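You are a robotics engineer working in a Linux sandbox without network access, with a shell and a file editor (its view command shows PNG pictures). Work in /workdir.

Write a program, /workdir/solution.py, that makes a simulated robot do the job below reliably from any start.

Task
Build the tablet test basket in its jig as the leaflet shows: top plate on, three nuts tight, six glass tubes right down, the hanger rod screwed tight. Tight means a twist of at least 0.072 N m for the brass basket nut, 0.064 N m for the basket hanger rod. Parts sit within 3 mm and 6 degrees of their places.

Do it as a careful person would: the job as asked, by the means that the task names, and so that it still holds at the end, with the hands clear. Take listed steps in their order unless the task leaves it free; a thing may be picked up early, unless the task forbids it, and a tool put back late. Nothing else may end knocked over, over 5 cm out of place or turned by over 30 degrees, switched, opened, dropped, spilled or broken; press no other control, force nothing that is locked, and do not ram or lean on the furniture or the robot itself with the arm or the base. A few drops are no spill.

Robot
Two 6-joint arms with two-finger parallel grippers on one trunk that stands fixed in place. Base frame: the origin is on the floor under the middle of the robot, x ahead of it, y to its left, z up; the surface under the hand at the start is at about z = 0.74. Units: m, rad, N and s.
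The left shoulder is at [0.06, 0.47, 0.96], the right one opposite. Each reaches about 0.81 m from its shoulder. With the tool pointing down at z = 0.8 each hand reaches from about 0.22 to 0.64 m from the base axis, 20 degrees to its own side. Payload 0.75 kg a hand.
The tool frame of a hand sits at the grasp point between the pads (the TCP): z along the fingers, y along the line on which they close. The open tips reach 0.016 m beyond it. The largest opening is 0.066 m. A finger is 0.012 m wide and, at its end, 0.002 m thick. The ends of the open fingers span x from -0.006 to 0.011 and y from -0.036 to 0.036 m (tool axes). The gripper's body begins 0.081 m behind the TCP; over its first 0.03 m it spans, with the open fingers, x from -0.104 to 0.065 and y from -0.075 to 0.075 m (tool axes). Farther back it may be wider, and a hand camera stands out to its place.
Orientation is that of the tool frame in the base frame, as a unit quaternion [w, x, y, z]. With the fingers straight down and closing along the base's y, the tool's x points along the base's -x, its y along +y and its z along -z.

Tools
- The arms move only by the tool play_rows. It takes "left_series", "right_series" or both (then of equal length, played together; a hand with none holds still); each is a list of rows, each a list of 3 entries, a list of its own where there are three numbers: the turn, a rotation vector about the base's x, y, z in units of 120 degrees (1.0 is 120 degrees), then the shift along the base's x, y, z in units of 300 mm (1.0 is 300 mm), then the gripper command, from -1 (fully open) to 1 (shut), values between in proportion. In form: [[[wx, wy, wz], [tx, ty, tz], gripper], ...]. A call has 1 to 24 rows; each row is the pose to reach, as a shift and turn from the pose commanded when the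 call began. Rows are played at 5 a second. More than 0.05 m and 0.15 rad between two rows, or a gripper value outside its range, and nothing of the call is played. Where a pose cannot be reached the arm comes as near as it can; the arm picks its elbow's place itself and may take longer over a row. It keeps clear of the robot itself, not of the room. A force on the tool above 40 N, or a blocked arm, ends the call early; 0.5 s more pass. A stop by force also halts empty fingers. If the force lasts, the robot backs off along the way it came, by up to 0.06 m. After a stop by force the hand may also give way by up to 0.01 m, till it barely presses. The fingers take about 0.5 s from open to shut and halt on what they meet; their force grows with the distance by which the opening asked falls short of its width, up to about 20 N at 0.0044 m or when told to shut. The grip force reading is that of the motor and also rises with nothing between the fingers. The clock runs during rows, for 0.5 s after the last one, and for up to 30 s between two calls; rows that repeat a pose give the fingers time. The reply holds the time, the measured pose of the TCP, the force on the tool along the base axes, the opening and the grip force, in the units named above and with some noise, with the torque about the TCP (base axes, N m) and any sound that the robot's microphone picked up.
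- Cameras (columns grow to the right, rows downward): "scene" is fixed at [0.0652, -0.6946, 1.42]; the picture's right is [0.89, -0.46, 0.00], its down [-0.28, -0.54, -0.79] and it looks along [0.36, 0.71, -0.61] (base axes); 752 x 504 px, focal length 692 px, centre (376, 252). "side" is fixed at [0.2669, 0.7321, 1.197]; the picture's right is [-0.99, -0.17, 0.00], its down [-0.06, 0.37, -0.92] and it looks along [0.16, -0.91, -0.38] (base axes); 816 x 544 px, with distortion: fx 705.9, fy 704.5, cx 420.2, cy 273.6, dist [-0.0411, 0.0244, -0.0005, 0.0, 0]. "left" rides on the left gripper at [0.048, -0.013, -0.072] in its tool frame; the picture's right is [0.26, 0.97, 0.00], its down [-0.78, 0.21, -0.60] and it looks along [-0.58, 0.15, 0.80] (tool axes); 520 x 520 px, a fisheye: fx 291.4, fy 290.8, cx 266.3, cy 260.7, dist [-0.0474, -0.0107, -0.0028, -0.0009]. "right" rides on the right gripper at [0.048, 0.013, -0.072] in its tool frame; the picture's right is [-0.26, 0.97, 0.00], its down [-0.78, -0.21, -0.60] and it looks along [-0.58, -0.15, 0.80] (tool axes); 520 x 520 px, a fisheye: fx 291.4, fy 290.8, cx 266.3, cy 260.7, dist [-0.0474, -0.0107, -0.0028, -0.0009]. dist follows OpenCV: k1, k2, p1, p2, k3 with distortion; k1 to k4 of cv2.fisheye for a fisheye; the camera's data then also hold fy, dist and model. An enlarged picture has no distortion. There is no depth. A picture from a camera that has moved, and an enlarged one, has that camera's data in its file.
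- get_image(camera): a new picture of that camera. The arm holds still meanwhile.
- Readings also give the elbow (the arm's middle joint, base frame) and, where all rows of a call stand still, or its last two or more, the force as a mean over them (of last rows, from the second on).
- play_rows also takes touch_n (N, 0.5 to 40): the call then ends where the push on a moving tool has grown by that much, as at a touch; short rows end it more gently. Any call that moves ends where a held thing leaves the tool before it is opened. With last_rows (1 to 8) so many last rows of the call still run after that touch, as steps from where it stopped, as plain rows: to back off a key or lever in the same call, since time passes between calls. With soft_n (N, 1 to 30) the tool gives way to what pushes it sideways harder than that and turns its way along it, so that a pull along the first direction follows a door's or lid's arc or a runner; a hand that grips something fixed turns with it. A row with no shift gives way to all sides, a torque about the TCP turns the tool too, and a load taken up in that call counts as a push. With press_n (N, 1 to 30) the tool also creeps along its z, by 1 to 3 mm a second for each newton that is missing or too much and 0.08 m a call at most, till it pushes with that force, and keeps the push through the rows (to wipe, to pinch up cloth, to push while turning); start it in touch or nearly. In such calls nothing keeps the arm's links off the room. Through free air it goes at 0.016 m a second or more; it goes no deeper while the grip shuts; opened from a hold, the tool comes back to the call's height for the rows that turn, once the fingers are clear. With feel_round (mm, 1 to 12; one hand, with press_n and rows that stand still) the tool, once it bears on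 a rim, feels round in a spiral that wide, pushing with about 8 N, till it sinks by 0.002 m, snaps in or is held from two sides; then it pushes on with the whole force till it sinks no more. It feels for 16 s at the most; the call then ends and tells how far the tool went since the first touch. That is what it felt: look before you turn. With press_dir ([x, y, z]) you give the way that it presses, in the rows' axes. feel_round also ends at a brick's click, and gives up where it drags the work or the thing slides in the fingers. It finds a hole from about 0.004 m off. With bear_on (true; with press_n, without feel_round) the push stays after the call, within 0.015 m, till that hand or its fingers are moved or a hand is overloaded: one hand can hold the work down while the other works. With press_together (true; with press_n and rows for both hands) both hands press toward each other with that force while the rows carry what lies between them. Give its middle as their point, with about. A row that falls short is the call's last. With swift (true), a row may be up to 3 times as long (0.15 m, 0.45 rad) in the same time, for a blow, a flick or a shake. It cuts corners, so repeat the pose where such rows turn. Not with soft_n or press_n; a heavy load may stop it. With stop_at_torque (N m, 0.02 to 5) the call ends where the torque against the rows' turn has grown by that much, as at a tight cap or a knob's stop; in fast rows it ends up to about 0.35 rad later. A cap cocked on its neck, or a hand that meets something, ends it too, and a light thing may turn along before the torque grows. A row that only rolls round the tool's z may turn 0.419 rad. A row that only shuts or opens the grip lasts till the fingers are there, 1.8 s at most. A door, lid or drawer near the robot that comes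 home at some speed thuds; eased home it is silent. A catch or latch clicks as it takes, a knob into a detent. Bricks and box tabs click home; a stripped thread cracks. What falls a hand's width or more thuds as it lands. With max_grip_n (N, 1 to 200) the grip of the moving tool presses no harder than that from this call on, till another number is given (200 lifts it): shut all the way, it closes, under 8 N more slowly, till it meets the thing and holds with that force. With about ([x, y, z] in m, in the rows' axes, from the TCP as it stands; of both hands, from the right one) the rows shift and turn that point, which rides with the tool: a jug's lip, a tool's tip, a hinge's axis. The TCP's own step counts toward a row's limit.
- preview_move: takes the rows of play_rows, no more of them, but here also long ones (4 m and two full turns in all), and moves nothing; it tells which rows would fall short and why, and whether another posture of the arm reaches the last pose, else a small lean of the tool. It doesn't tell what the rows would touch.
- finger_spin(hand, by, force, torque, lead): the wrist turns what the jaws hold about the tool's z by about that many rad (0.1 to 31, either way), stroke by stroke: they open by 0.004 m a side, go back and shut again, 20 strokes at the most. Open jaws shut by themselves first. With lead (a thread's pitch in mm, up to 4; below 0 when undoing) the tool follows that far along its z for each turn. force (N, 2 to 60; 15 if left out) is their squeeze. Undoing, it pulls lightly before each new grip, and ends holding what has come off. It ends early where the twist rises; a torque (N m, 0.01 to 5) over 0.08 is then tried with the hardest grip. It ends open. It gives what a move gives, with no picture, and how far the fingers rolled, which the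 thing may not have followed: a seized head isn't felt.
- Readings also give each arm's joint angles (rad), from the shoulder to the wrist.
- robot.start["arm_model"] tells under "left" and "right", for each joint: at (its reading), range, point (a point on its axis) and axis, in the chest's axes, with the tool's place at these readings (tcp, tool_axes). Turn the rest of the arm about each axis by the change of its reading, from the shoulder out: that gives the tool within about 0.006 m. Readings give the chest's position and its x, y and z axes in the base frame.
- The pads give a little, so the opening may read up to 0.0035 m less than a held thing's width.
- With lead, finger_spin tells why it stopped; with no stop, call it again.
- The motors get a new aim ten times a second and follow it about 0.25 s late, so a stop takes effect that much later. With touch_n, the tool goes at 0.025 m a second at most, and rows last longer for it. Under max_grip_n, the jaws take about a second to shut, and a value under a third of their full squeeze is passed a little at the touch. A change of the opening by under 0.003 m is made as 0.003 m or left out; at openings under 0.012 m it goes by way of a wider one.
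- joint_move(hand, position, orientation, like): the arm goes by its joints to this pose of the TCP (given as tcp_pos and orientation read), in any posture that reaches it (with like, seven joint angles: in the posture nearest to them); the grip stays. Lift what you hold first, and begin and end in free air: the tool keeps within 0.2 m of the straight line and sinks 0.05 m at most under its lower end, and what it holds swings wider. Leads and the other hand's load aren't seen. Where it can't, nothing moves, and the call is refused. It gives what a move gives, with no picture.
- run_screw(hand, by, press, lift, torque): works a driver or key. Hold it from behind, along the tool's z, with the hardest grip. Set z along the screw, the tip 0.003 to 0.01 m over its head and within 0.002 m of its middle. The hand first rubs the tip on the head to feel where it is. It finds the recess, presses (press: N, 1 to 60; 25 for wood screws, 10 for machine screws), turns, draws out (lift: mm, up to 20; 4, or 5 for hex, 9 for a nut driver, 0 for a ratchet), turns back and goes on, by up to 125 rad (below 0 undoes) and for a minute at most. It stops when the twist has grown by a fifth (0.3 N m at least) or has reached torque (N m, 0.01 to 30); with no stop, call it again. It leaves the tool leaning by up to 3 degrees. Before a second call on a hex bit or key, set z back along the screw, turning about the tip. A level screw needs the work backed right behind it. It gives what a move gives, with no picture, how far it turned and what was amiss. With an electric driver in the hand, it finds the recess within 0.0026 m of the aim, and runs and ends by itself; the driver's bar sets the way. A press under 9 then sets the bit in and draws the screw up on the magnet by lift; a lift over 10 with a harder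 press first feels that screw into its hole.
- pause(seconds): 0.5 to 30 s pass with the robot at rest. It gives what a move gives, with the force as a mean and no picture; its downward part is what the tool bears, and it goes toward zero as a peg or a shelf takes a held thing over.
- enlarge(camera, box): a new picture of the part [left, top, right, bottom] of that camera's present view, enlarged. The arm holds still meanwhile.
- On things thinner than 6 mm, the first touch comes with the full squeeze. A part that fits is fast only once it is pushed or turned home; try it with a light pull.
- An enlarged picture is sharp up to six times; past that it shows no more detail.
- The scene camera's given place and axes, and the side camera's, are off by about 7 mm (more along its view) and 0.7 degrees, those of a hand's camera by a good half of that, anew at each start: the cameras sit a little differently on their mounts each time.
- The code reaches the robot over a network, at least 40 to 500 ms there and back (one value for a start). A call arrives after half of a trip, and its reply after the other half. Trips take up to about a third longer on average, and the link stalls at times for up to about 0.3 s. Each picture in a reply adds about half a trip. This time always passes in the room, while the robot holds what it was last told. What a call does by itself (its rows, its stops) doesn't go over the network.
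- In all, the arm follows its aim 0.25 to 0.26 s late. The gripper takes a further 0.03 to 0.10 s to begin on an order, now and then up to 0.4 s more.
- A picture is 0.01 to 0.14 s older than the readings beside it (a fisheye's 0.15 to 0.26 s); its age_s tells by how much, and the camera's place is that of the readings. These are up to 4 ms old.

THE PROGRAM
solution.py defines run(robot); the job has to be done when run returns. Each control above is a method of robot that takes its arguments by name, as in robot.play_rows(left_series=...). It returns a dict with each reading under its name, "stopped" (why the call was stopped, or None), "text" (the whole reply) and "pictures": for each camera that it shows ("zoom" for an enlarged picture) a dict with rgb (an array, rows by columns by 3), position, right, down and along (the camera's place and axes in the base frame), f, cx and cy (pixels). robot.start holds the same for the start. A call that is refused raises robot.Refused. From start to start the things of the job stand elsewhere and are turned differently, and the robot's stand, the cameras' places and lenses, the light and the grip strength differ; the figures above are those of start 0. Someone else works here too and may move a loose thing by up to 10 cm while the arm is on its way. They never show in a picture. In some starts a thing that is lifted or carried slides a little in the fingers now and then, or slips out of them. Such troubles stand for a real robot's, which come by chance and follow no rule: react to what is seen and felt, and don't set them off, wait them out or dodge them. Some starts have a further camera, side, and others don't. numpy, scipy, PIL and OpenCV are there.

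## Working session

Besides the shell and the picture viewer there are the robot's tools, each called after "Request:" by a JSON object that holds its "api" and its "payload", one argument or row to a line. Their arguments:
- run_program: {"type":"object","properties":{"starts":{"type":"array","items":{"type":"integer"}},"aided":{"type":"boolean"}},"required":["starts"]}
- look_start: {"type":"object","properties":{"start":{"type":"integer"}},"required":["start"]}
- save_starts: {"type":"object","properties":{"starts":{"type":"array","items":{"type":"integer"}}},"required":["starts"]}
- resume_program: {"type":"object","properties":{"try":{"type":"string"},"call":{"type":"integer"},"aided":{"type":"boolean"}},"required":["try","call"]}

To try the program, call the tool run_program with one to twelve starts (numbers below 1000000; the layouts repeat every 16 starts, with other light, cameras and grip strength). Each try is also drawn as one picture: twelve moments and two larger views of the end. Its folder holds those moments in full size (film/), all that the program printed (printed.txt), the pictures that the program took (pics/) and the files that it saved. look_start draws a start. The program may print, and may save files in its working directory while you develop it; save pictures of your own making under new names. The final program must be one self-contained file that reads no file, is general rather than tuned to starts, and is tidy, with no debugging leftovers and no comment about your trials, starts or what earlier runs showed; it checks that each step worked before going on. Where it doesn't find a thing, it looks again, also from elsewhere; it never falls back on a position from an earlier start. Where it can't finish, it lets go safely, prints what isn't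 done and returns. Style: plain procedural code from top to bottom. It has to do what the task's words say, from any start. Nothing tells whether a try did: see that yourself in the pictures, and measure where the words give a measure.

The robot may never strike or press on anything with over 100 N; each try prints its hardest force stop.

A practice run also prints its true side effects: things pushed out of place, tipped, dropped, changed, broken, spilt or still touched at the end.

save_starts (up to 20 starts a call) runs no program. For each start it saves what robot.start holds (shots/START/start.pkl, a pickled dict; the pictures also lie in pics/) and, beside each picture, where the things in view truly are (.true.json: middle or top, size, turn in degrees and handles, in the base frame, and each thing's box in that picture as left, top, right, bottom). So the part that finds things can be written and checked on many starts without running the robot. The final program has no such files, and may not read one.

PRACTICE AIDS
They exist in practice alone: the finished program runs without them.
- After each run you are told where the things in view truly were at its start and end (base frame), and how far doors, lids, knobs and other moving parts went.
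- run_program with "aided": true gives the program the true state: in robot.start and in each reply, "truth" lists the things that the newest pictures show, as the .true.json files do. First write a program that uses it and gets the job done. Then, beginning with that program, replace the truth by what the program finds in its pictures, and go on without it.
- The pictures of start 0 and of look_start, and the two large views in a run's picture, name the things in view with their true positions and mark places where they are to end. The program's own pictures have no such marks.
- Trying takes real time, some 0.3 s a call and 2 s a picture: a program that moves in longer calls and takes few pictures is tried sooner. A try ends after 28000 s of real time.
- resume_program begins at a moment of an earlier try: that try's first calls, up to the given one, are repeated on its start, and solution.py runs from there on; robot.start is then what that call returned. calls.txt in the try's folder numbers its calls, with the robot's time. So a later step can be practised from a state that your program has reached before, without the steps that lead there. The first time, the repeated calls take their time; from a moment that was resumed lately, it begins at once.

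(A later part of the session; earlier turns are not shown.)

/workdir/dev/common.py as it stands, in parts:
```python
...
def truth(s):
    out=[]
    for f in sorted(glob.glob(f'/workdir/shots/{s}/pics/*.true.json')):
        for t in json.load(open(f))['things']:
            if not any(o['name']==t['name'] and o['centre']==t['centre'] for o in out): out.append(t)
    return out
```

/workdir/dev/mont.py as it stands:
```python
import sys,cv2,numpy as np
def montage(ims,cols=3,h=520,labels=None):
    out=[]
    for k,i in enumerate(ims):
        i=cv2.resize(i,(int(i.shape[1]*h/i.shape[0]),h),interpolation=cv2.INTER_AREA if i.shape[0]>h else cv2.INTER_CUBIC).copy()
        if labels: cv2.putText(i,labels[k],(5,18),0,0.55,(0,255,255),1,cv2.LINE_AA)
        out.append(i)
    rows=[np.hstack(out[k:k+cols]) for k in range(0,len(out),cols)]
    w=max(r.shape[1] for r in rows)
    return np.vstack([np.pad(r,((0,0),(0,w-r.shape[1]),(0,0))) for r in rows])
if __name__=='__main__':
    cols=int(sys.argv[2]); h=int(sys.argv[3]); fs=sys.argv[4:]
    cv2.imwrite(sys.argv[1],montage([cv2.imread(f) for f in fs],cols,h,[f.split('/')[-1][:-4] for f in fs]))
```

```bash
cd /workdir; cat src/e_find.py src/f_plan.py
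```

```text
# ---------------------------------------------------------------- finding the loose parts

MAP_LOW, MAP_STEP, MAP_SIZE = np.array([0.17, -0.51]), 0.0015, (370, 750)
LENGTH = {"plate": BOSS_STUD_TOP, "nut": NUT_TOP, "tube": TUBE_TOP, "rod": ROD_TOP}
RADIUS = {"plate": 0.049, "nut": 0.0078, "tube": TUBE_RADIUS, "rod": 0.011}
CONVINCING = {"plate": 0.4, "nut": 0.32, "tube": 0.28, "rod": 0.33}


def middle(thing):
    return apply(thing["pose"], LENGTH[thing["kind"]] / 2 * UP)


def upright(thing):
    return thing["pose"][2, 2] > 0.95


def light_lines(image):
    lines = cv2.morphologyEx(image.min(2), cv2.MORPH_TOPHAT, cv2.getStructuringElement(cv2.MORPH_ELLIPSE, (11, 11)))
    return np.clip((lines - 0.01) / 0.08, 0, 1)


def any_edges(image):
    return np.linalg.norm(doubled_slopes(image, 0.02), axis=2)


def brassy(image):
    red, green, blue = np.moveaxis(image, 2, 0)
    return np.clip((np.minimum(red, green) - blue) / (red + 0.05) / 0.12 - 1, 0, 1) * (red > green)


def reddish(image):
    red, green, blue = np.moveaxis(image, 2, 0)
    return np.clip((red - np.maximum(green, blue)) / (red + 0.05) / 0.12 - 1.5, 0, 1)


def not_table(image):
    red, green, blue = np.moveaxis(image, 2, 0)
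    return np.clip(2.5 - (2 * green - red - blue) / (green + 0.05) / 0.06, 0, 1)


def maps_of(views, clue, heights):
    """The mean of a clue over all views, on level planes at these heights above the table."""
    sums = np.zeros((len(heights), *MAP_SIZE[::-1], 2), np.float32)
    for view in views:
        layer = np.dstack([cv2.GaussianBlur(clue(view["image"]), (0, 0), 1.0) * view["clear"], view["clear"]]).astype(np.float32)
        for total, height in zip(sums, heights):
            total += laid_flat(view, layer, TABLE + height, MAP_LOW, MAP_STEP, MAP_SIZE)
    return sums[..., 0] / (sums[..., 1] + 0.3)


def ring_score(plane, rings, band):
    """How much more the plane shows on the rings (centre, radius) than beside them."""
    half = int((max(length(centre) + radius for centre, radius in rings) + 3 * band) / MAP_STEP)
    cells = np.stack(np.meshgrid(*[np.arange(-half, half + 1) * MAP_STEP] * 2), -1)
    off = np.min([abs(np.linalg.norm(cells - centre, axis=2) - radius) for centre, radius in rings], 0)
    on, beside = off < band, (off > 1.6 * band) & (off < 3 * band)
    return cv2.filter2D(plane, -1, on / on.sum() - beside / beside.sum(), borderType=cv2.BORDER_CONSTANT)


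def best_spots(scores, apart, floor, most):
    """Peaks over a list of score maps, as (which map, x and y)."""
    scores = np.array(scores)
    return [(int(scores[:, row, column].argmax()), MAP_LOW + MAP_STEP * np.array([column, row]))
            for row, column in peaks(scores.max(0), int(apart / MAP_STEP), floor, most)]


def lying(yaw, slope=0.0):
    return pose(rot_z(yaw) @ rot_y(np.pi / 2 - slope))


def standing_guesses(views):
    """Guesses as (kind, pose, doubt about its place, turns to try from that pose)."""
    still, guesses = [np.eye(4)], []
    feet = (0, 0.008)
    rims = [ring_score(plane, [((0, 0), 0.0112)], 0.0013) for plane in maps_of(views, light_lines, np.add(feet, TUBE_TOP))]
    for which, spot in best_spots(rims, 0.012, 0.07, 14):
        guesses.append(("tube", shift(*spot, TABLE + feet[which]), 0.003, still))
    faces, yaws = maps_of(views, any_edges, [PLATE_TOP])[0], np.radians(np.arange(0, 60, 6))
    plates = [ring_score(faces, [((0, 0), 0.049)] + [(rot_z(yaw)[:2, :2] @ socket, 0.0136) for socket in SOCKETS], 0.0015) for yaw in yaws]
    for which, spot in best_spots(plates, 0.04, 0.06, 3):
        guesses += [("plate", pose(rot_z(yaws[which] + half), [*spot, TABLE]), 0.003, still) for half in (0, np.pi / 3)]
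    for _, spot in best_spots([ring_score(maps_of(views, brassy, [0.009])[0], [((0, 0), 0)], 0.007)], 0.008, 0.2, 8):
        guesses.append(("nut", shift(*spot, TABLE), 0.003, still))
    for _, spot in best_spots([ring_score(maps_of(views, reddish, [0.089])[0], [((0, 0), 0)], 0.01)], 0.02, 0.2, 4):
        guesses.append(("rod", shift(*spot, TABLE + 0.005), 0.003, still))
    return guesses


def lying_tube_guesses(views):
    """Find pairs of long lines a tube's width apart."""
    sums, fine = np.zeros((*MAP_SIZE[::-1], 3), np.float32), (2 * MAP_SIZE[0], 2 * MAP_SIZE[1])
    for view in views:
        flat = laid_flat(view, np.dstack([view["image"], view["clear"]]), TABLE + 0.015, MAP_LOW, MAP_STEP / 2, fine)
        clear = cv2.erode(flat[..., 3], np.ones((5, 5)))[..., None]
        sums += cv2.resize(np.dstack([doubled_slopes(flat[..., :3], 0.006) * clear, clear]), MAP_SIZE, interpolation=cv2.INTER_AREA)
    field = sums[..., :2] / (sums[..., 2:] + 1)
    x, y = np.meshgrid(*[np.arange(-28, 29) * MAP_STEP] * 2)
    yaws, scores = np.radians(np.arange(0, 180, 7.5)), []
    for yaw in yaws:
        along, across = x * np.cos(yaw) + y * np.sin(yaw), y * np.cos(yaw) - x * np.sin(yaw)
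        lines = field @ np.float32([-np.cos(2 * yaw), -np.sin(2 * yaw)])
        bands = [(abs(along) < 0.033) & (abs(across - off) < 0.004) for off in (-0.012, 0.012, -0.025, 0.025)]
        left, right, *beside = [cv2.filter2D(lines, -1, band / band.sum()) for band in bands]
        scores.append(np.minimum(left, right) - np.clip(beside, 0, 1).mean(0))
    rests = [(0.012, 0.012), (0.012, 0.021), (0.021, 0.012), (0.012, 0.03), (0.03, 0.012), (0.02, 0.02)]
    return [("tube", shift(*spot, TABLE), 0.021,
             [shift(z=(a + b) / 2) @ lying(yaws[which] + off, np.arcsin((b - a) / TUBE_TOP)) @ shift(z=-TUBE_TOP / 2)
              for a, b in rests for off in (-0.1, 0, 0.1)]) for which, spot in best_spots(scores, 0.025, 0.1, 14)]


def fallen_guesses(views, kind):
    if kind == "tube":
        return lying_tube_guesses(views)
    clue, radius, at = (brassy, 0.0076, NUT_TOP / 2) if kind == "nut" else (reddish, 0.0109, 0.082)
    turns = [lying(yaw, 0.05 * (kind == "rod")) @ shift(z=-at) for yaw in np.radians(np.arange(0, 360, 6 if kind == "rod" else 15))]
    spots = best_spots([ring_score(maps_of(views, clue, [1.2 * radius])[0], [((0, 0), 0)], 0.9 * radius)], 0.01, 0.2, 6)
    return [(kind, shift(*spot, TABLE + radius), 0.004, turns) for _, spot in spots if kind != "plate"]


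def freedom(thing, doubt, tip=0.004):
    """How far a fit may turn and shift a part that rests on the table."""
    if upright(thing):
        return [tip, tip, 0.05 * (thing["kind"] == "plate"), doubt, doubt, 0.0015]
    return [0.08, 0.08, 0, doubt, doubt, doubt]


def confirm(views, kind, start, doubt, turns, others):
    """Fit a guess in the views that show it best. Returns the thing and the share of its edges that match."""
    thing = {"kind": kind, "pose": start}
    spots = axis_points({"kind": kind, "pose": start @ turns[0]})
    views = [view for view in views if in_sight(view, spots).any()]
    views = sorted(views, key=lambda view: length(view["camera"][:3, 3] - spots[3]) / view["focal"] / in_sight(view, spots).mean() ** 2)[:5]
    thing = moved([thing], scan(views, [thing], others, turns, doubt, 0.001 + doubt / 28))[0]
    move, share = match(views, [thing], others, freedom(thing, 0.003), 0.002)
    return moved([thing], move)[0], share


def axis_points(thing, count=7):
    return apply(thing["pose"], np.outer(np.linspace(0.1, 0.9, count), LENGTH[thing["kind"]] * UP))


def overlap(a, b):
    apart = np.linalg.norm(axis_points(a)[:, None] - axis_points(b), axis=2).min()
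    return apart < 0.75 * (RADIUS[a["kind"]] + RADIUS[b["kind"]])


def find_parts(views, wanted, basket):
    """The best supported loose parts, at most wanted[kind] of each."""
    found = []

    def accept(guesses):
        results = [confirm(views, *guess, basket) for guess in guesses
                   if wanted[guess[0]] and length(guess[1][:2, 3] - basket[0]["pose"][:2, 3]) > 0.05]
        for thing, share in sorted(results, key=lambda result: -result[1]):
            room = wanted[thing["kind"]] - sum(other["kind"] == thing["kind"] for other in found)
            if room and share > CONVINCING[thing["kind"]] and not any(overlap(thing, other) for other in found):
                found.append(thing)

    accept(standing_guesses(views))
    for kind in ("tube", "nut", "rod"):
        if sum(thing["kind"] == kind for thing in found) < wanted[kind]:
            accept(fallen_guesses(views, kind))
    return found


def free_table(views, things):
    """For each cell of the map, how far it is to anything low that isn't one of the parts."""
    free = (maps_of(views, lambda image: 1 - not_table(image), [0.008])[0] > 0.4).astype(np.uint8)
    for thing in things:
        if thing["kind"] in ("plate", "nut") or not upright(thing):
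            for point in axis_points(thing):
                centre = np.round((point[:2] - MAP_LOW) / MAP_STEP).astype(int).tolist()
                cv2.circle(free, centre, int((RADIUS[thing["kind"]] + 0.005 * upright(thing)) / MAP_STEP), 1, -1)
    return cv2.distanceTransform(cv2.morphologyEx(free, cv2.MORPH_CLOSE, np.ones((5, 5))), cv2.DIST_L2, 5) * MAP_STEP


# ---------------------------------------------------------------- keeping clear

PAD = np.array([0.0035, 0.0, TIP])
CLUTTER_TOP = TABLE + 0.026
PILLARS = {"jig": [((0, 0), 0.049, 0.010)] + [(post, 0.0045, STUD_TOP) for post in POSTS],
           "plate": [((0, 0), 0.049, PLATE_TOP), ((0, 0), 0.007, BOSS_TOP), ((0, 0), 0.0025, BOSS_STUD_TOP)],
           **{kind: [((0, 0), RADIUS[kind], LENGTH[kind])] for kind in ("nut", "tube", "rod")}}


def lattice(xs, ys, zs):
    return np.stack(np.meshgrid(xs, ys, zs), -1).reshape(-1, 3)


def hand_points(opening):
    """Points on the gripper in the tool's frame, and the extra room that each wants."""
    fingers = np.vstack([lattice(np.linspace(-0.0014 - 0.355 * back, 0.0084 + 0.3 * back, 3 + int(back / 0.015)),
                                 side * (opening / 2 + np.array([0.098 * back, 0.002 + 0.45 * back])), [TIP - back])
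                         for side in (1, -1) for back in (0, 0.003, 0.006, 0.01, 0.015, 0.022, 0.03, 0.04, 0.055, 0.07)])
    across = np.linspace(-0.03, 0.03, 5)
    body = np.vstack([lattice([-0.035, -0.012, 0.012, 0.035], np.linspace(-0.075, 0.075, 9), [-0.081]),
                      lattice([0.045, 0.066], across, [-0.07]), lattice([0.068], across, [-0.095]),
                      lattice(np.linspace(-0.11, -0.05, 4), across, [-0.095])])
    return np.vstack([fingers, body]), np.r_[0.08 * (TIP - fingers[:, 2]), np.full(len(body), 0.006)]


def part_points(thing):
    angles, radius = np.radians(np.arange(0, 360, 20)), RADIUS[thing["kind"]]
    ring = np.stack([radius * np.cos(angles), radius * np.sin(angles), 0 * angles], 1)
    heights = [0] if thing["kind"] == "plate" else np.linspace(0, LENGTH[thing["kind"]], 4)
    return apply(thing["pose"], np.vstack([ring + z * UP for z in heights] + [ring / 2]))


def surroundings(job, target, without=None):
    """What stands near: upright cylinders (x, y, radius, top), and the x from which the leaflet may lean away."""
    rows = []
    for thing in job["basket"] + [other for other in job["loose"] if other is not without]:
        radius = RADIUS.get(thing["kind"])
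        if upright(thing):
            rows += [[*apply(thing["pose"], [*centre, 0])[:2], size, thing["pose"][2, 3] + top] for centre, size, top in PILLARS[thing["kind"]]]
        else:
            rows += [[x, y, radius, z + radius] for x, y, z in axis_points(thing)]
    return {"pillars": np.array(rows), "free": job["free"], "leaflet": max(job["basket"][0]["pose"][0, 3] + 0.11, target[0] + 0.03)}


def room_at(free, points):
    return sample(free, ((points[..., :2] - MAP_LOW) / MAP_STEP).reshape(1, -1, 2))[0]


def clearance(around, points, extra=0.0):
    pillars = around["pillars"]
    aside = np.c_[np.linalg.norm(points[:, None, :2] - pillars[:, :2], axis=2) - pillars[:, 2], room_at(around["free"], points)]
    above = points[:, 2:] - np.r_[pillars[:, 3], CLUTTER_TOP]
    gaps = np.where((aside > 0) & (above > 0), np.hypot(aside, above), np.maximum(aside, above)).min(1)
    height = points[:, 2] - TABLE
    return float((np.minimum(gaps, np.minimum(height + 0.004, 0.7 * (height + around["leaflet"] - points[:, 0]))) - extra).min())


def reachable_near(arm, tool):
    """The joints for this pose, or for the nearest one on the way to the shoulder."""
    inward = unit((shoulder(arm["hand"]) - tool[:3, 3]) * [1, 1, 0])
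    for back in np.arange(0, 0.15, 0.003):
        q = joints_for(arm, shift(*(back * inward)) @ tool)
        if q[2] > JOINT_LOW[2] - 0.06:
            break
    return q


def travel(job, arm, goal, opening=None):
    """Go up, across and down to the goal, no higher than the things on the table ask for."""
    start = located(arm)
    around = surroundings(job, np.maximum(start[:3, 3], goal[:3, 3]))
    points, extra = hand_points(max(arm["width"], opening or 0))
    if arm["held"]:
        points = np.vstack([points, part_points(arm["held"])])
        extra = np.pad(extra, (0, len(points) - len(extra)))
    for level in np.arange(min(start[2, 3], goal[2, 3]), 1.06, 0.012):
        ups = [[reachable_near(arm, shift(z=rise) @ end) for rise in np.linspace(0, max(level - end[2, 3], 0), int(max(level - end[2, 3], 0) / 0.025) + 2)]
               for end in (start, goal)]
        across = by_joints(ups[0][-1], ups[1][-1])
        checks = np.linspace(ups[0][-1], ups[1][-1], 3 * len(across))
        if all(clearance(around, apply(located(arm, q), points), extra) > 0.013 for q in checks):
            break
    rise = ups[0][1:] + ups[0][-1:] if level > start[2, 3] else []
    if rise and opening is not None and not follow(arm, rise, hold=0):
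        return False
    path = (rise if opening is None else []) + across + (ups[1][::-1] if level > goal[2, 3] else [])
    return follow(arm, path, None if opening is None else grip_for(opening))


def make_way(job, arm):
    for other in job["arms"]:
        if other is not arm and length(located(other)[:3, 3] - resting_place(other)[:3, 3]) > 0.04:
            travel(job, other, resting_place(other), FULL_OPENING)


def survey(job):
    """Look over the whole table with both hands and list the loose parts afresh."""
    views = []
    for arm in sorted(job["arms"], key=lambda arm: abs(located(arm)[1, 3])):
        make_way(job, arm)
        side = SIDE[arm["hand"]]
        columns = side * np.array([0.08, 0.26, 0.44] if side > 0 else [0.0, 0.16, 0.32]) + job["surveys"] % 3 * 0.03 * side
        for x, tilt, order in ((0.28, 0.0, 1), (0.33, 0.3, -1), (0.45, 0.35, 1)):
            for y in columns[::order]:
                tools = [pose(aim(-yaw * side, tilt + more), (x, y, 1.02)) for yaw, more in ((0.15, 0), (0.6, 0.1), (0.7, 0.3))]
                tools = [tool for tool in tools if within_reach(joints_for(arm, tool))]
                if tools and travel(job, arm, tools[0], FULL_OPENING):
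                    views += [snap(arm, [100, 55, 290, 245]), snap(arm, [230, 55, 420, 245])]
    job["surveys"] += 1
    wanted = {kind: count - len(fitted(job, kind)) for kind, count in NEEDED.items()}
    job["loose"] = find_parts(views, wanted, job["basket"])
    job["free"] = free_table(views, job["loose"])
    return len(job["loose"]) == sum(wanted.values())


# ---------------------------------------------------------------- choosing a grasp

NEEDED = {"plate": 1, "nut": 3, "tube": 6, "rod": 1}
SPINS = np.radians(np.arange(0, 360, 10))
TILTS = np.radians([0, 10, 20, 28, 36, 44, 52, -44, -52])
GRIP_HEIGHT = {"plate": 0.0095, "nut": 0.0045, "tube": TUBE_TOP - 0.011, "rod": 0.078}
GRIP_WIDTH = {"plate": 0.014, "nut": 0.0152, "tube": 0.024, "rod": 0.0218}
LEAD_IN = {"plate": STUD_TOP - SHOULDER, "nut": STUD_TOP - SHOULDER - PLATE_TOP,
           "tube": SHOULDER + PLATE_TOP + NUT_TOP - FLOOR, "rod": BOSS_STUD_TOP - BOSS_TOP}
HOVER = 0.035


def fitted(job, kind):
    return [thing for thing in job["basket"] if thing["kind"] == kind]


def open_seats(job, kind):
    """The poses in the basket that still lack a part of this kind."""
    jig = job["basket"][0]["pose"]
    places = {"plate": [(0, 0, SHOULDER)], "nut": [(*post, SHOULDER + PLATE_TOP) for post in POSTS],
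              "tube": [(*socket, FLOOR) for socket in SOCKETS], "rod": [(0, 0, SHOULDER + BOSS_TOP)]}[kind]
    seats = [jig @ shift(*place) for place in places]
    return [seat for seat in seats if all(length(seat[:2, 3] - thing["pose"][:2, 3]) > 0.01 for thing in fitted(job, kind))]


def hold_on(thing, spin, tilt):
    """The tool's pose when it grips the thing; one that lies is gripped past its axis."""
    turn = aim(spin, tilt)
    deeper = 0 if upright(thing) else 0.5 * RADIUS[thing["kind"]]
    height = GRIP_HEIGHT[thing["kind"]] + 0.003 * abs(np.sin(tilt))
    return thing["pose"] @ pose(turn, height * UP - turn @ (PAD - deeper * UP))


def posture_cost(arm, tool, rise):
    low, high = joints_for(arm, tool), joints_for(arm, shift(z=rise) @ tool)
    if not (within_reach(low) and within_reach(high)):
        return np.inf
    return (max(0.95 - min(low[2], high[2]), 0) / 0.35) ** 2 + (low[5] / 2.5) ** 2 + (low[3] / 2) ** 2


def crowding_cost(gap):
    return np.inf if gap < 0.0005 else (max(0.009 - gap, 0) / 0.004) ** 2


def grasp_costs(job, thing, rise, spare, without=None):
    """The cost of having the hand on the thing, by arm, tilt and spin, with the fingers open by spare."""
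    around = surroundings(job, thing["pose"][:3, 3], without)
    points, extra = hand_points(GRIP_WIDTH[thing["kind"]] + spare)
    costs = np.full((2, len(TILTS), len(SPINS)), np.inf)
    for tilt, spin in np.ndindex(costs.shape[1:]):
        tool = hold_on(thing, SPINS[spin], TILTS[tilt])
        if abs(tool[2, 1]) > 0.1 or tool[2, 2] > -0.55:
            continue
        postures = np.array([posture_cost(arm, tool, rise) for arm in job["arms"]])
        if postures.min() < np.inf:
            costs[:, tilt, spin] = postures + (1 + tool[2, 2]) * 4 + crowding_cost(clearance(around, apply(tool, points), extra))
    return costs


def best_pairing(kind, first, second):
    """The cheapest hold that suits both cost tables: total cost, arm, tilt, first spin, second spin."""
    period = len(SPINS) // 3 if kind == "plate" else 1
    first, second = [costs.reshape(*costs.shape[:2], -1, period) for costs in (first, second)]
    totals = first.min(2) + second.min(2)
    arm, tilt, phase = np.unravel_index(totals.argmin(), totals.shape)
    spins = [SPINS[costs[arm, tilt, :, phase].argmin() * period + phase] for costs in (first, second)]
    return totals.min(), arm, TILTS[tilt], *spins


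def resting_spots(job, kind, count=4):
    """Free places on the table that both hands reach."""
    spots = lattice(np.arange(0.25, 0.46, 0.015), np.arange(-0.2, 0.21, 0.015), [TABLE])
    pillars = surroundings(job, spots[0])["pillars"]
    room = np.minimum(room_at(job["free"], spots), (np.linalg.norm(spots[:, None, :2] - pillars[:, :2], axis=2) - pillars[:, 2]).min(1) - 0.015)
    far = np.maximum(*[np.linalg.norm(spots - shoulder(hand), axis=1) for hand in HANDS])
    chosen = []
    for index in np.argsort(far - 2 * np.minimum(room - RADIUS[kind], 0.04)):
        if len(chosen) < count and room[index] > RADIUS[kind] + 0.012 and all(length(spots[index] - spot) > 0.05 for spot in chosen):
            chosen.append(spots[index])
    return [shift(*spot) for spot in chosen]


def either_end_up(thing):
    if upright(thing) or thing["kind"] != "tube":
        return [thing]
    return [thing, {**thing, "pose": thing["pose"] @ shift(z=TUBE_TOP) @ pose(rot_y(np.pi))}]


def plan_move(job, kind):
    """The next move for a part of this kind: into the basket, or to a place from which that is easier."""
    lead = LEAD_IN[kind] + 0.012
    seats = [(seat, early, grasp_costs(job, {"kind": kind, "pose": shift(z=early) @ seat}, lead - early, 0.004) + early / 0.002)
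             for seat in open_seats(job, kind) for early in ((0, 0.003, 0.006) if kind == "tube" else (0,))]
    awkward = [min(costs.min() for other, _, costs in seats if other is seat) for seat, _, _ in seats]
    seats = [entry for entry, cost in zip(seats, awkward) if cost == max(cost for cost in awkward + [0] if cost < np.inf)]
    sources = [(thing, version, grasp_costs(job, version, HOVER, 0.012, thing))
               for thing in job["loose"] if thing["kind"] == kind for version in either_end_up(thing)]
    plans = []

    def offer(source, goal, costs, more, **details):
        cost, arm, tilt, take, put = best_pairing(kind, source[2], costs)
        plans.append({"cost": cost + more + 2 * source[0].get("failures", 0), "arm": job["arms"][arm], "thing": source[0], "version": source[1],
                      "tilt": tilt, "take": take, "goal": goal @ pose(rot_z(put - take)), **details})

    for source in sources:
        for seat, early, costs in seats if upright(source[0]) else []:
            offer(source, seat, costs, 0, final=True, early=early)
    if min([plan["cost"] for plan in plans] + [np.inf]) > 4:
        for spot in resting_spots(job, kind):
            costs = grasp_costs(job, {"kind": kind, "pose": spot}, HOVER, 0.012)
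            onward = min([best_pairing(kind, costs, seat[2])[0] for seat in seats] + [np.inf])
            for source in sources:
                offer(source, spot, costs, onward + 2.5, final=False)
    plans = [plan for plan in plans if plan["cost"] < np.inf]
    return min(plans, key=lambda plan: plan["cost"]) if plans else None
```

```bash
cd /workdir; cat dev/build.py dev/wrap.py dev/lib.py dev/common.py dev/p1.py; ls runs start0 start0/pics shots | head -80
```

```text
import sys,glob
src=''.join(open(f).read() for f in sorted(glob.glob('/workdir/src/*.py')))
if len(sys.argv)>1:
    src=src.replace('\ndef run(robot):','\ndef real_run(robot):')+open('/workdir/dev/wrap.py').read()+'\n'+''.join(open('/workdir/dev/'+f).read() for f in sys.argv[1:])
open('/workdir/solution.py','w').write(src); compile(src,'solution','exec'); print(src.count('\n'),'lines')


# ================= development wrapper =================
import pickle, time, os, traceback
np.set_printoptions(precision=2, suppress=True, linewidth=200)
DEV = {"n": 0, "log": [], "views": [], "time": 0, "verbose": False}
class Proxy:
    def __init__(self, robot):
        self._r = robot; self.start = robot.start; self.Refused = robot.Refused
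    def __getattr__(self, name):
        f = getattr(self._r, name)
        def call(**kw):
            r = f(**kw); DEV["n"] += 1; DEV["time"] = r.get("time", DEV["time"]); DEV["last"] = r
            if r.get("truth"): DEV["truth"] = r["truth"]
            small = {k: v for k, v in r.items() if k != "pictures"}
            DEV["log"].append((DEV["n"], name, {k: v for k, v in kw.items() if not k.endswith("series")}, small))
            if r.get("stopped") or "out of reach" in r.get("text", "") or name == "finger_spin" or "feel_round" in kw or "sound" in r.get("text", "").lower() or "heard" in r.get("text", "").lower():
                say("  !", name, r.get("stopped"), "|", " / ".join(l for l in r["text"].split("\n") if not l.startswith(("left_", "right_", "chest", "time")))[:400])
            return r
        return call
def say(*a):
    print("[%d %.0fs cpu%.0f]" % (DEV["n"], DEV["time"], time.process_time()), *a, file=open("dev.txt", "a"))
_snap = snap
def snap(arm, box):
    v = _snap(arm, box); v["n"] = DEV["n"]
    DEV["views"].append({**{k: x for k, x in v.items() if k not in ("image", "slopes", "clear")}, "mount": arm["mount"], "hand": arm["hand"], "tag": DEV.get("tag")})
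    return v
def six(T, at=None):
    p = T[:3, 3] if at is None else apply(T, at) - at
    return np.r_[p * 1e3, np.degrees(rotvec(T))]
_add_fix = add_fix
def add_fix(job, arm, view, seen):
    say(arm["hand"], "fix", len(arm["fixes"]), six(inverse(job["basket"][0]["pose"]) @ seen))
    _add_fix(job, arm, view, seen)
_follow = follow
def follow(arm, path, *a, **k):
    ok = _follow(arm, path, *a, **k)
    DEV["log"].append((DEV["n"], "follow", arm["hand"], (path[-1], arm["q"].copy(), arm["command"].copy(), arm["way"].copy(), len(path), arm["held"] is not None)))
    return ok
def strip(job):
    return {**job, "robot": None, "arms": {h: {**a, "robot": None} for h, a in job["arms"].items()}}
def save(job, name):
    pickle.dump((DEV["n"], strip(job)), open("job_%s.pkl" % name, "wb")); say("SAVED", name)
def restore(robot, path):
    DEV["n"], job = pickle.load(open("/workdir/runs/" + path, "rb")); job["robot"] = robot
    for a in job["arms"].values(): a["robot"] = robot; take_reading(a, robot.start) if a["hand"] + "_tcp_pos" in robot.start else None
    return job
def run(robot):
    try:
        main(Proxy(robot))
    except Exception:
        traceback.print_exc(); print(traceback.format_exc())
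    say("END")
    pickle.dump((DEV["log"], DEV["views"]), open("log.pkl", "wb"))
import glob,pickle,time,sys,json
exec(''.join(open(f).read() for f in sorted(glob.glob('/workdir/src/*.py'))))
from mont import montage
import common
np.set_printoptions(precision=2,suppress=True,linewidth=200)
def six(T,at=None):
    p=T[:3,3] if at is None else apply(T,at)-at
    return np.r_[p*1e3,np.degrees(rotvec(T))]
def prep(rgb): return cv2.GaussianBlur(np.sqrt(rgb.astype(np.float32)/255),(0,0),0.7)
def views_of(run):
    log,views=pickle.load(open(f'/workdir/runs/{run}/log.pkl','rb'))
    fs=sorted(glob.glob(f'/workdir/runs/{run}/pics/*_zoom.png'),key=lambda f:int(f.split('/')[-1].split('_')[0]))
    for v,f in zip(views[::-1],fs[::-1]): v['file']=f
    return log,views
def load_view(v):
    v={**v,'image':prep(cv2.imread(v['file'])[:,:,::-1]),'slopes':{}}
    if 'tool' in v: v['focal']=v['focal'][0]; v['mount']=inverse(v['tool'])@v['camera']
    v['clear']=clear_of_fingers(v,v['mount'],v['image'].shape[:2]); return v
def true_things(s,jig):
    T=common.truth(s%16); F=[t for t in T if t['name']=='basket frame'][0]['centre']; M=jig['pose']@shift(-F[0],-F[1],-0.756)
    K={'basket top plate':'plate','glass basket tube':'tube','brass basket nut':'nut','basket hanger rod':'rod','hanger stand':'stand'}
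    return [(K[t['name']],apply(M,t['centre']),t['tilt'],t['yaw']) for t in T if t['name'] in K]
def job_of(run,name): return pickle.load(open(f'/workdir/runs/{run}/job_{name}.pkl','rb'))[1]
def draw(view,edges=None,k=2,im=None,col=(0,0,255),r=18):
    if im is None: im=cv2.resize((255*np.clip(view['image'][:,:,::-1],0,1)**1.5).astype('uint8'),None,fx=k,fy=k,interpolation=cv2.INTER_CUBIC)
    if edges is not None and len(edges):
        for p in pixels(view,edges[:,0]):
            if np.abs(p).max()<5000: cv2.circle(im,(int(((p[0]+0.5)*k-0.5)*16),int(((p[1]+0.5)*k-0.5)*16)),r,col,-1,cv2.LINE_AA,4)
    return im
import pickle, json, glob, os, numpy as np, cv2
def load(s):
    return pickle.load(open(f'/workdir/shots/{s}/start.pkl','rb'))
def truth(s):
    out=[]
    for f in sorted(glob.glob(f'/workdir/shots/{s}/pics/*.true.json')):
        for t in json.load(open(f))['things']:
            if not any(o['name']==t['name'] and o['centre']==t['centre'] for o in out): out.append(t)
    return out
exec(open('lib.py').read())
# planner check on true layouts
def fake(s):
    jigc=[t for t in common.truth(s) if t['name']=='basket frame'][0]['centre']; jig={'kind':'jig','pose':shift(jigc[0],jigc[1],0.756)}
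    loose=[]
    for k,c,tilt,yaw in true_things(s,jig):
        if k=='stand': continue
        if tilt<10: P=pose(rot_z(np.radians(yaw+90)),c)
        else: P=shift(*c)@lying(np.radians({0:-179,2:0,4:0,10:90,14:0,1:72,9:-90}[s] if s in(1,9) else yaw+90),np.radians(90-tilt))
        loose.append({'kind':k,'pose':P@shift(z=-LENGTH[k]/2)})
    free=np.ones(MAP_SIZE[::-1],np.uint8)
    def box(c,hx,hy,yaw): cv2.fillConvexPoly(free,np.round((np.array([c[:2]+rot_z(yaw)[:2,:2]@[a*hx,b*hy] for a,b in((1,1),(1,-1),(-1,-1),(-1,1))])-MAP_LOW)/MAP_STEP).astype(int),0)
    box(np.array(jigc),0.064,0.064,0); box(np.array(jigc),0.012,0.09,0); box(np.array([0.17,0]),0.04,1,0)
    for t in common.truth(s):
        if 'board' in t['name']: box(np.array(t['centre']),0.08,0.058,np.radians(t['yaw']))
        if 'stand' in t['name']: box(np.array(t['centre']),0.026,0.026,0)
    return {'arms':[{'hand':h,'error':np.zeros(15)} for h in HANDS],'basket':[jig],'loose':loose,'free':cv2.distanceTransform(free,cv2.DIST_L2,5)*MAP_STEP}
if __name__=='__main__':
  for s in map(int,sys.argv[1:]):
    job=fake(s); out=[]; t=time.time()
    for kind,n in NEEDED.items():
        while len(fitted(job,kind))<n:
            p=plan_move(job,kind)
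            if p is None: out.append(kind+':NONE'); break
            out.append('%s%s%s t%d c%.0f%s'%(kind[0],'' if p['final'] else '~',p['arm']['hand'][0].upper(),round(np.degrees(p['tilt'])),p['cost'],' e%d'%(p['early']*1e3) if p.get('early') else ''))
            job['loose']=[x for x in job['loose'] if x is not p['thing']]
            job['basket' if p['final'] else 'loose'].append({'kind':kind,'pose':p['goal']})
            if len(out)>25: break
    print(s,'%.0fs'%(time.time()-t),' | '.join(out),flush=True)
runs:
002_start0
003_start0
004_start0
005_start12
005_start5
005_start7
006_start5
007_start1
007_start11
007_start4
007_start7
008_start0
008_start1
008_start4
008_start5
009_start5
010_start5
011_start5
012_start0
012_start1
012_start10
012_start13
012_start6
012_start9

shots:
0
1
10
11
12
13
14
15
2
3
4
5
6
7
8
9

start0:
pics

start0/pics:
000_left.json
000_left.png
000_right.json
000_right.png
000_scene.json
000_scene.png
000_side.json
000_side.png
```

View /workdir/start0/pics/000_scene.png

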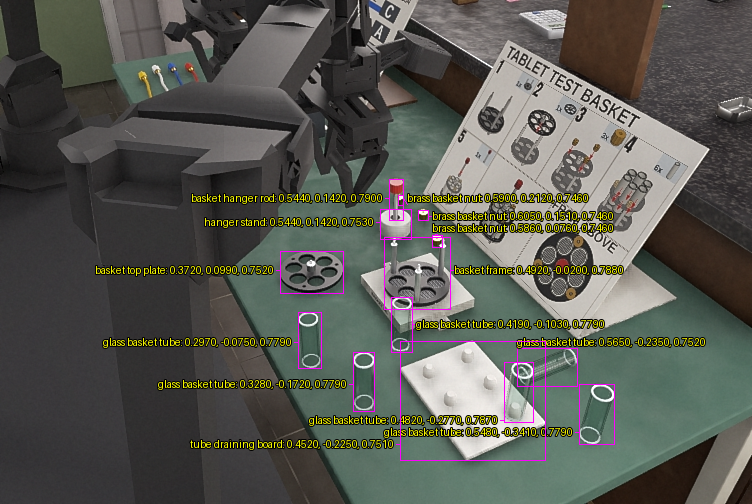

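```bash
cd /workdir; cat dev/x0.py dev/x1.py; python3 -c "
import sys; sys.path.insert(0,'dev')
import common
for t in common.truth(0): print(t)
"; cat runs/012_start0/dev.txt | head -60; ls runs/012_start0 runs/012_start0/pics | head -30; cat runs/012_start0/printed.txt
```

```text
import numpy as np, pickle, time
from scipy.spatial.transform import Rotation as Rot
LOG=[]
S={}
def qR(q): return Rot.from_quat([q[1],q[2],q[3],q[0]]).as_matrix()
def down(yaw=0.0): return Rot.from_rotvec([0,0,yaw]).as_matrix()@np.diag([-1.,1,-1])
def call(robot,name,tag='',**kw):
    t=time.time()
    r=getattr(robot,name)(**kw)
    LOG.append((name,tag,kw,r,time.time()-t,{h:(S[h]['p'].copy(),S[h]['R'].copy()) for h in ('left','right')}))
    if 'left_tcp_pos' in r: S['r']=r
    if r['stopped']: print('STOP',name,tag,r['stopped'])
    return r
def init(robot):
    S['r']=robot.start
    for h in ('left','right'):
        S[h]={'p':np.array(robot.start[h+'_tcp_pos']),'R':qR(robot.start[h+'_orientation']),'g':-1.0}
def goto(robot,h,p=None,R=None,g=None,step=0.03,hold=1,tag='',**kw):
    a=S[h]
    p=a['p'] if p is None else np.array(p,float); R=a['R'] if R is None else R
    if g is not None: a['g']=g
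    dp=p-a['p']; w=Rot.from_matrix(R@a['R'].T).as_rotvec()
    n=int(max(1,np.ceil(np.linalg.norm(dp)/step),np.ceil(np.linalg.norm(w)/0.13)))
    k=0
    while k<n:
        m=min(n-k,22)
        rows=[[(w*(i+1)/n/np.radians(120)).tolist(),(dp*(i+1)/n/0.3).tolist(),a['g']] for i in range(m)]
        k+=m
        if k==n: rows+=[rows[-1]]*hold
        a['p']=a['p']+dp*m/n; a['R']=Rot.from_rotvec(w*m/n).as_matrix()@a['R']
        r=call(robot,'play_rows',tag,**{h+'_series':rows},**kw)
    return r
def show(h,r,tag=''):
    a=S[h]
    e=np.array(r[h+'_tcp_pos'])-a['p']; w=Rot.from_matrix(qR(r[h+'_orientation'])@a['R'].T).as_rotvec()
    print(tag,'t',r['time'],'cmd',a['p'].round(4),'err mm',(e*1e3).round(1),'deg',np.degrees(w).round(2),'F',r[h+'_wrist_force'],'w',r[h+'_width'],r[h+'_grasp_force'])
def dump(robot):
    pickle.dump((robot.start,LOG),open('log.pkl','wb'))
def rows_to(robot,h,poses,g=None,tag='',**kw):
    a=S[h]
    if g is not None: a['g']=g
    for k in range(0,len(poses),24):
        ch=poses[k:k+24]
        rows=[[(Rot.from_matrix(R@a['R'].T).as_rotvec()/np.radians(120)).tolist(),((p-a['p'])/0.3).tolist(),a['g']] for p,R in ch]
        a['p'],a['R']=ch[-1]
        r=call(robot,'play_rows',tag,**{h+'_series':rows},**kw)
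        if 'out of reach' in r['text'] or 'short' in r['text']: print(r['text'])
    return r
def go(robot,h,p,R,g=None,step=0.04,hold=0,tag='',**kw):
    a=S[h]; p=np.array(p,float)
    w=Rot.from_matrix(R@a['R'].T).as_rotvec(); w0=a['p']-L3*a['R'][:,2]; w1=p-L3*R[:,2]
    n=int(max(1,np.ceil(np.linalg.norm(p-a['p'])/step),np.ceil(np.linalg.norm(w)/0.12)))
    poses=[]
    for i in range(1,n+1):
        Ri=Rot.from_rotvec(w*i/n).as_matrix()@a['R']
        poses.append((a['p']+(p-a['p'])*i/n,Ri))
        wr=poses[-1][0]-L3*Ri[:,2]-SH[h]; d=np.linalg.norm(wr)
        if d>0.602: poses[-1]=(poses[-1][0]-wr*(1-0.602/d),Ri)
    return rows_to(robot,h,poses+[poses[-1]]*hold,g,tag,**kw)
def jmove(robot,h,p,R):
    q=Rot.from_matrix(R).as_quat()
    S[h]['p']=np.array(p,float); S[h]['R']=R
    return call(robot,'joint_move',hand=h,position=list(map(float,p)),orientation=[float(q[3]),float(q[0]),float(q[1]),float(q[2])])
def aim(yaw,tilt,roll=0.0): return Rz(yaw)@Ry(-tilt)@np.diag([-1.,1,-1])@Rz(roll)
def thing(r,name): return [t for t in r['truth'] if t['name']==name]
PARK={'left':np.array([0.30,0.42,1.03]),'right':np.array([0.30,-0.42,1.03])}
{'name': 'basket top plate', 'centre': [0.372, 0.099, 0.752], 'size': [0.098, 0.097, 0.024], 'yaw': -99.0, 'tilt': 0, 'foot_top_z': [0.74, 0.764], 'box': [194, 137, 265, 203]}
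{'name': 'glass basket tube', 'centre': [0.297, -0.075, 0.779], 'size': [0.024, 0.024, 0.078], 'yaw': -32.0, 'tilt': 0, 'foot_top_z': [0.74, 0.817], 'box': [89, 91, 136, 124]}
{'name': 'glass basket tube', 'centre': [0.328, -0.172, 0.779], 'size': [0.024, 0.024, 0.078], 'yaw': 83.0, 'tilt': 0, 'foot_top_z': [0.74, 0.817], 'box': [34, 108, 80, 144]}
{'name': 'glass basket tube', 'centre': [0.548, -0.341, 0.779], 'size': [0.024, 0.024, 0.078], 'yaw': 119.0, 'tilt': 0, 'foot_top_z': [0.74, 0.817]}
{'name': 'glass basket tube', 'centre': [0.419, -0.103, 0.779], 'size': [0.024, 0.024, 0.078], 'yaw': -3.0, 'tilt': 0, 'foot_top_z': [0.74, 0.817], 'box': [71, 166, 110, 200]}
{'name': 'glass basket tube', 'centre': [0.565, -0.235, 0.752], 'size': [0.024, 0.024, 0.078], 'yaw': -91.0, 'tilt': 90, 'foot_top_z': [0.736, 0.769]}
{'name': 'glass basket tube', 'centre': [0.482, -0.277, 0.787], 'size': [0.024, 0.024, 0.078], 'yaw': -90.0, 'tilt': 0, 'foot_top_z': [0.748, 0.825], 'box': [1, 190, 33, 222]}
{'name': 'brass basket nut', 'centre': [0.605, 0.151, 0.746], 'size': [0.015, 0.015, 0.013], 'yaw': 25.0, 'tilt': 0, 'foot_top_z': [0.74, 0.753]}
{'name': 'brass basket nut', 'centre': [0.59, 0.212, 0.746], 'size': [0.015, 0.015, 0.013], 'yaw': 140.0, 'tilt': 0, 'foot_top_z': [0.74, 0.753], 'box': [258, 289, 268, 300]}
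{'name': 'brass basket nut', 'centre': [0.586, 0.076, 0.746], 'size': [0.015, 0.015, 0.013], 'yaw': 34.0, 'tilt': 0, 'foot_top_z': [0.74, 0.753], 'box': [187, 274, 195, 285]}
{'name': 'basket hanger rod', 'centre': [0.544, 0.142, 0.79], 'size': [0.022, 0.022, 0.09], 'yaw': 98.0, 'tilt': 0, 'foot_top_z': [0.745, 0.835], 'box': [222, 273, 237, 312]}
{'name': 'tube draining board', 'centre': [0.452, -0.225, 0.751], 'size': [0.16, 0.116, 0.023], 'yaw': -90.0, 'tilt': 0, 'foot_top_z': [0.74, 0.763], 'box': [8, 128, 92, 216]}
{'name': 'basket frame', 'centre': [0.492, -0.02, 0.788], 'size': [0.098, 0.098, 0.084], 'yaw': -90.0, 'tilt': 0, 'foot_top_z': [0.746, 0.831], 'box': [142, 213, 170, 257]}
{'name': 'hanger stand', 'centre': [0.544, 0.142, 0.753], 'size': [0.052, 0.052, 0.026], 'yaw': -82.0, 'tilt': 0, 'foot_top_z': [0.74, 0.766], 'box': [216, 255, 247, 288]}
runs/012_start0:
calls.txt
film
film.png
job_survey.pkl
log.pkl
pics
printed.txt
solution.py

runs/012_start0/pics:
000_left.json
000_left.png
000_right.json
000_right.png
000_scene.json
000_scene.png
000_side.json
000_side.png
006_zoom.json
006_zoom.png
008_zoom.json
008_zoom.png
010_zoom.json
010_zoom.png
011_zoom.json
011_zoom.png
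012_zoom.json
012_zoom.png
015_zoom.json
[11 10s cpu1] left fix 0 [ 0.    0.    3.95 -1.19  0.26  0.  ]
[13 14s cpu2] left fix 1 [ 8.13  5.41  1.98 -0.08 -0.75  0.4 ]
[15 17s cpu2] left fix 2 [ 0.15 -0.32  0.34  0.03  0.06  0.04]
[17 19s cpu2] left fix 3 [0.23 0.68 0.29 0.11 0.07 0.16]
[19 22s cpu2] left fix 4 [ 0.25  0.04 -0.12  0.07 -0.    0.07]
[21 25s cpu2] left fix 5 [-0.12  0.4   0.2   0.03  0.07 -0.03]
[23 28s cpu2] left fix 6 [-0.31  0.11 -0.62 -0.03  0.08 -0.01]
[23 28s cpu2] left True mount [ 47.24 -10.92 -69.1 ] [-2.13  0.16 -0.02  1.46  1.28 -2.3   7.74 -1.79 -0.05 -0.04 -0.03 -0.02 -0.18 -0.06  0.24]
[23 28s cpu2] jig [491.98 -15.41 756.     0.     0.     0.55]
[63 56s cpu4] right fix 0 [  2.4  -23.93 -11.9   -3.44   0.33   0.73]
[65 59s cpu4] right fix 1 [ 1.36 -0.03  1.65  0.07 -0.11  0.03]
[67 62s cpu4] right fix 2 [ 0.15  0.34  0.08  0.07 -0.12  0.  ]
[69 64s cpu4] right fix 3 [ 0.39 -0.93 -0.01 -0.02 -0.13 -0.09]
[71 68s cpu5] right fix 4 [ 0.19  0.38 -0.01  0.08  0.06 -0.01]
[73 70s cpu5] right fix 5 [-0.1   0.55  0.04  0.04  0.11  0.12]
[75 73s cpu5] right fix 6 [ 0.36 -0.01  0.01  0.1   0.04 -0.  ]
[75 73s cpu5] right True mount [ 50.97  11.43 -74.45] [ 0.49  0.14 -0.39  0.24 -2.69  1.99 -6.02 -0.55 -1.19  0.01  0.11  0.02 -0.1   0.38  0.06]
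[75 73s cpu5] jig [491.98 -15.41 756.     0.     0.     0.55]
[106 93s cpu5] SAVED survey
[106 93s cpu5] ENDcat: runs/012_start0/dev.txt: No such file or directory
```

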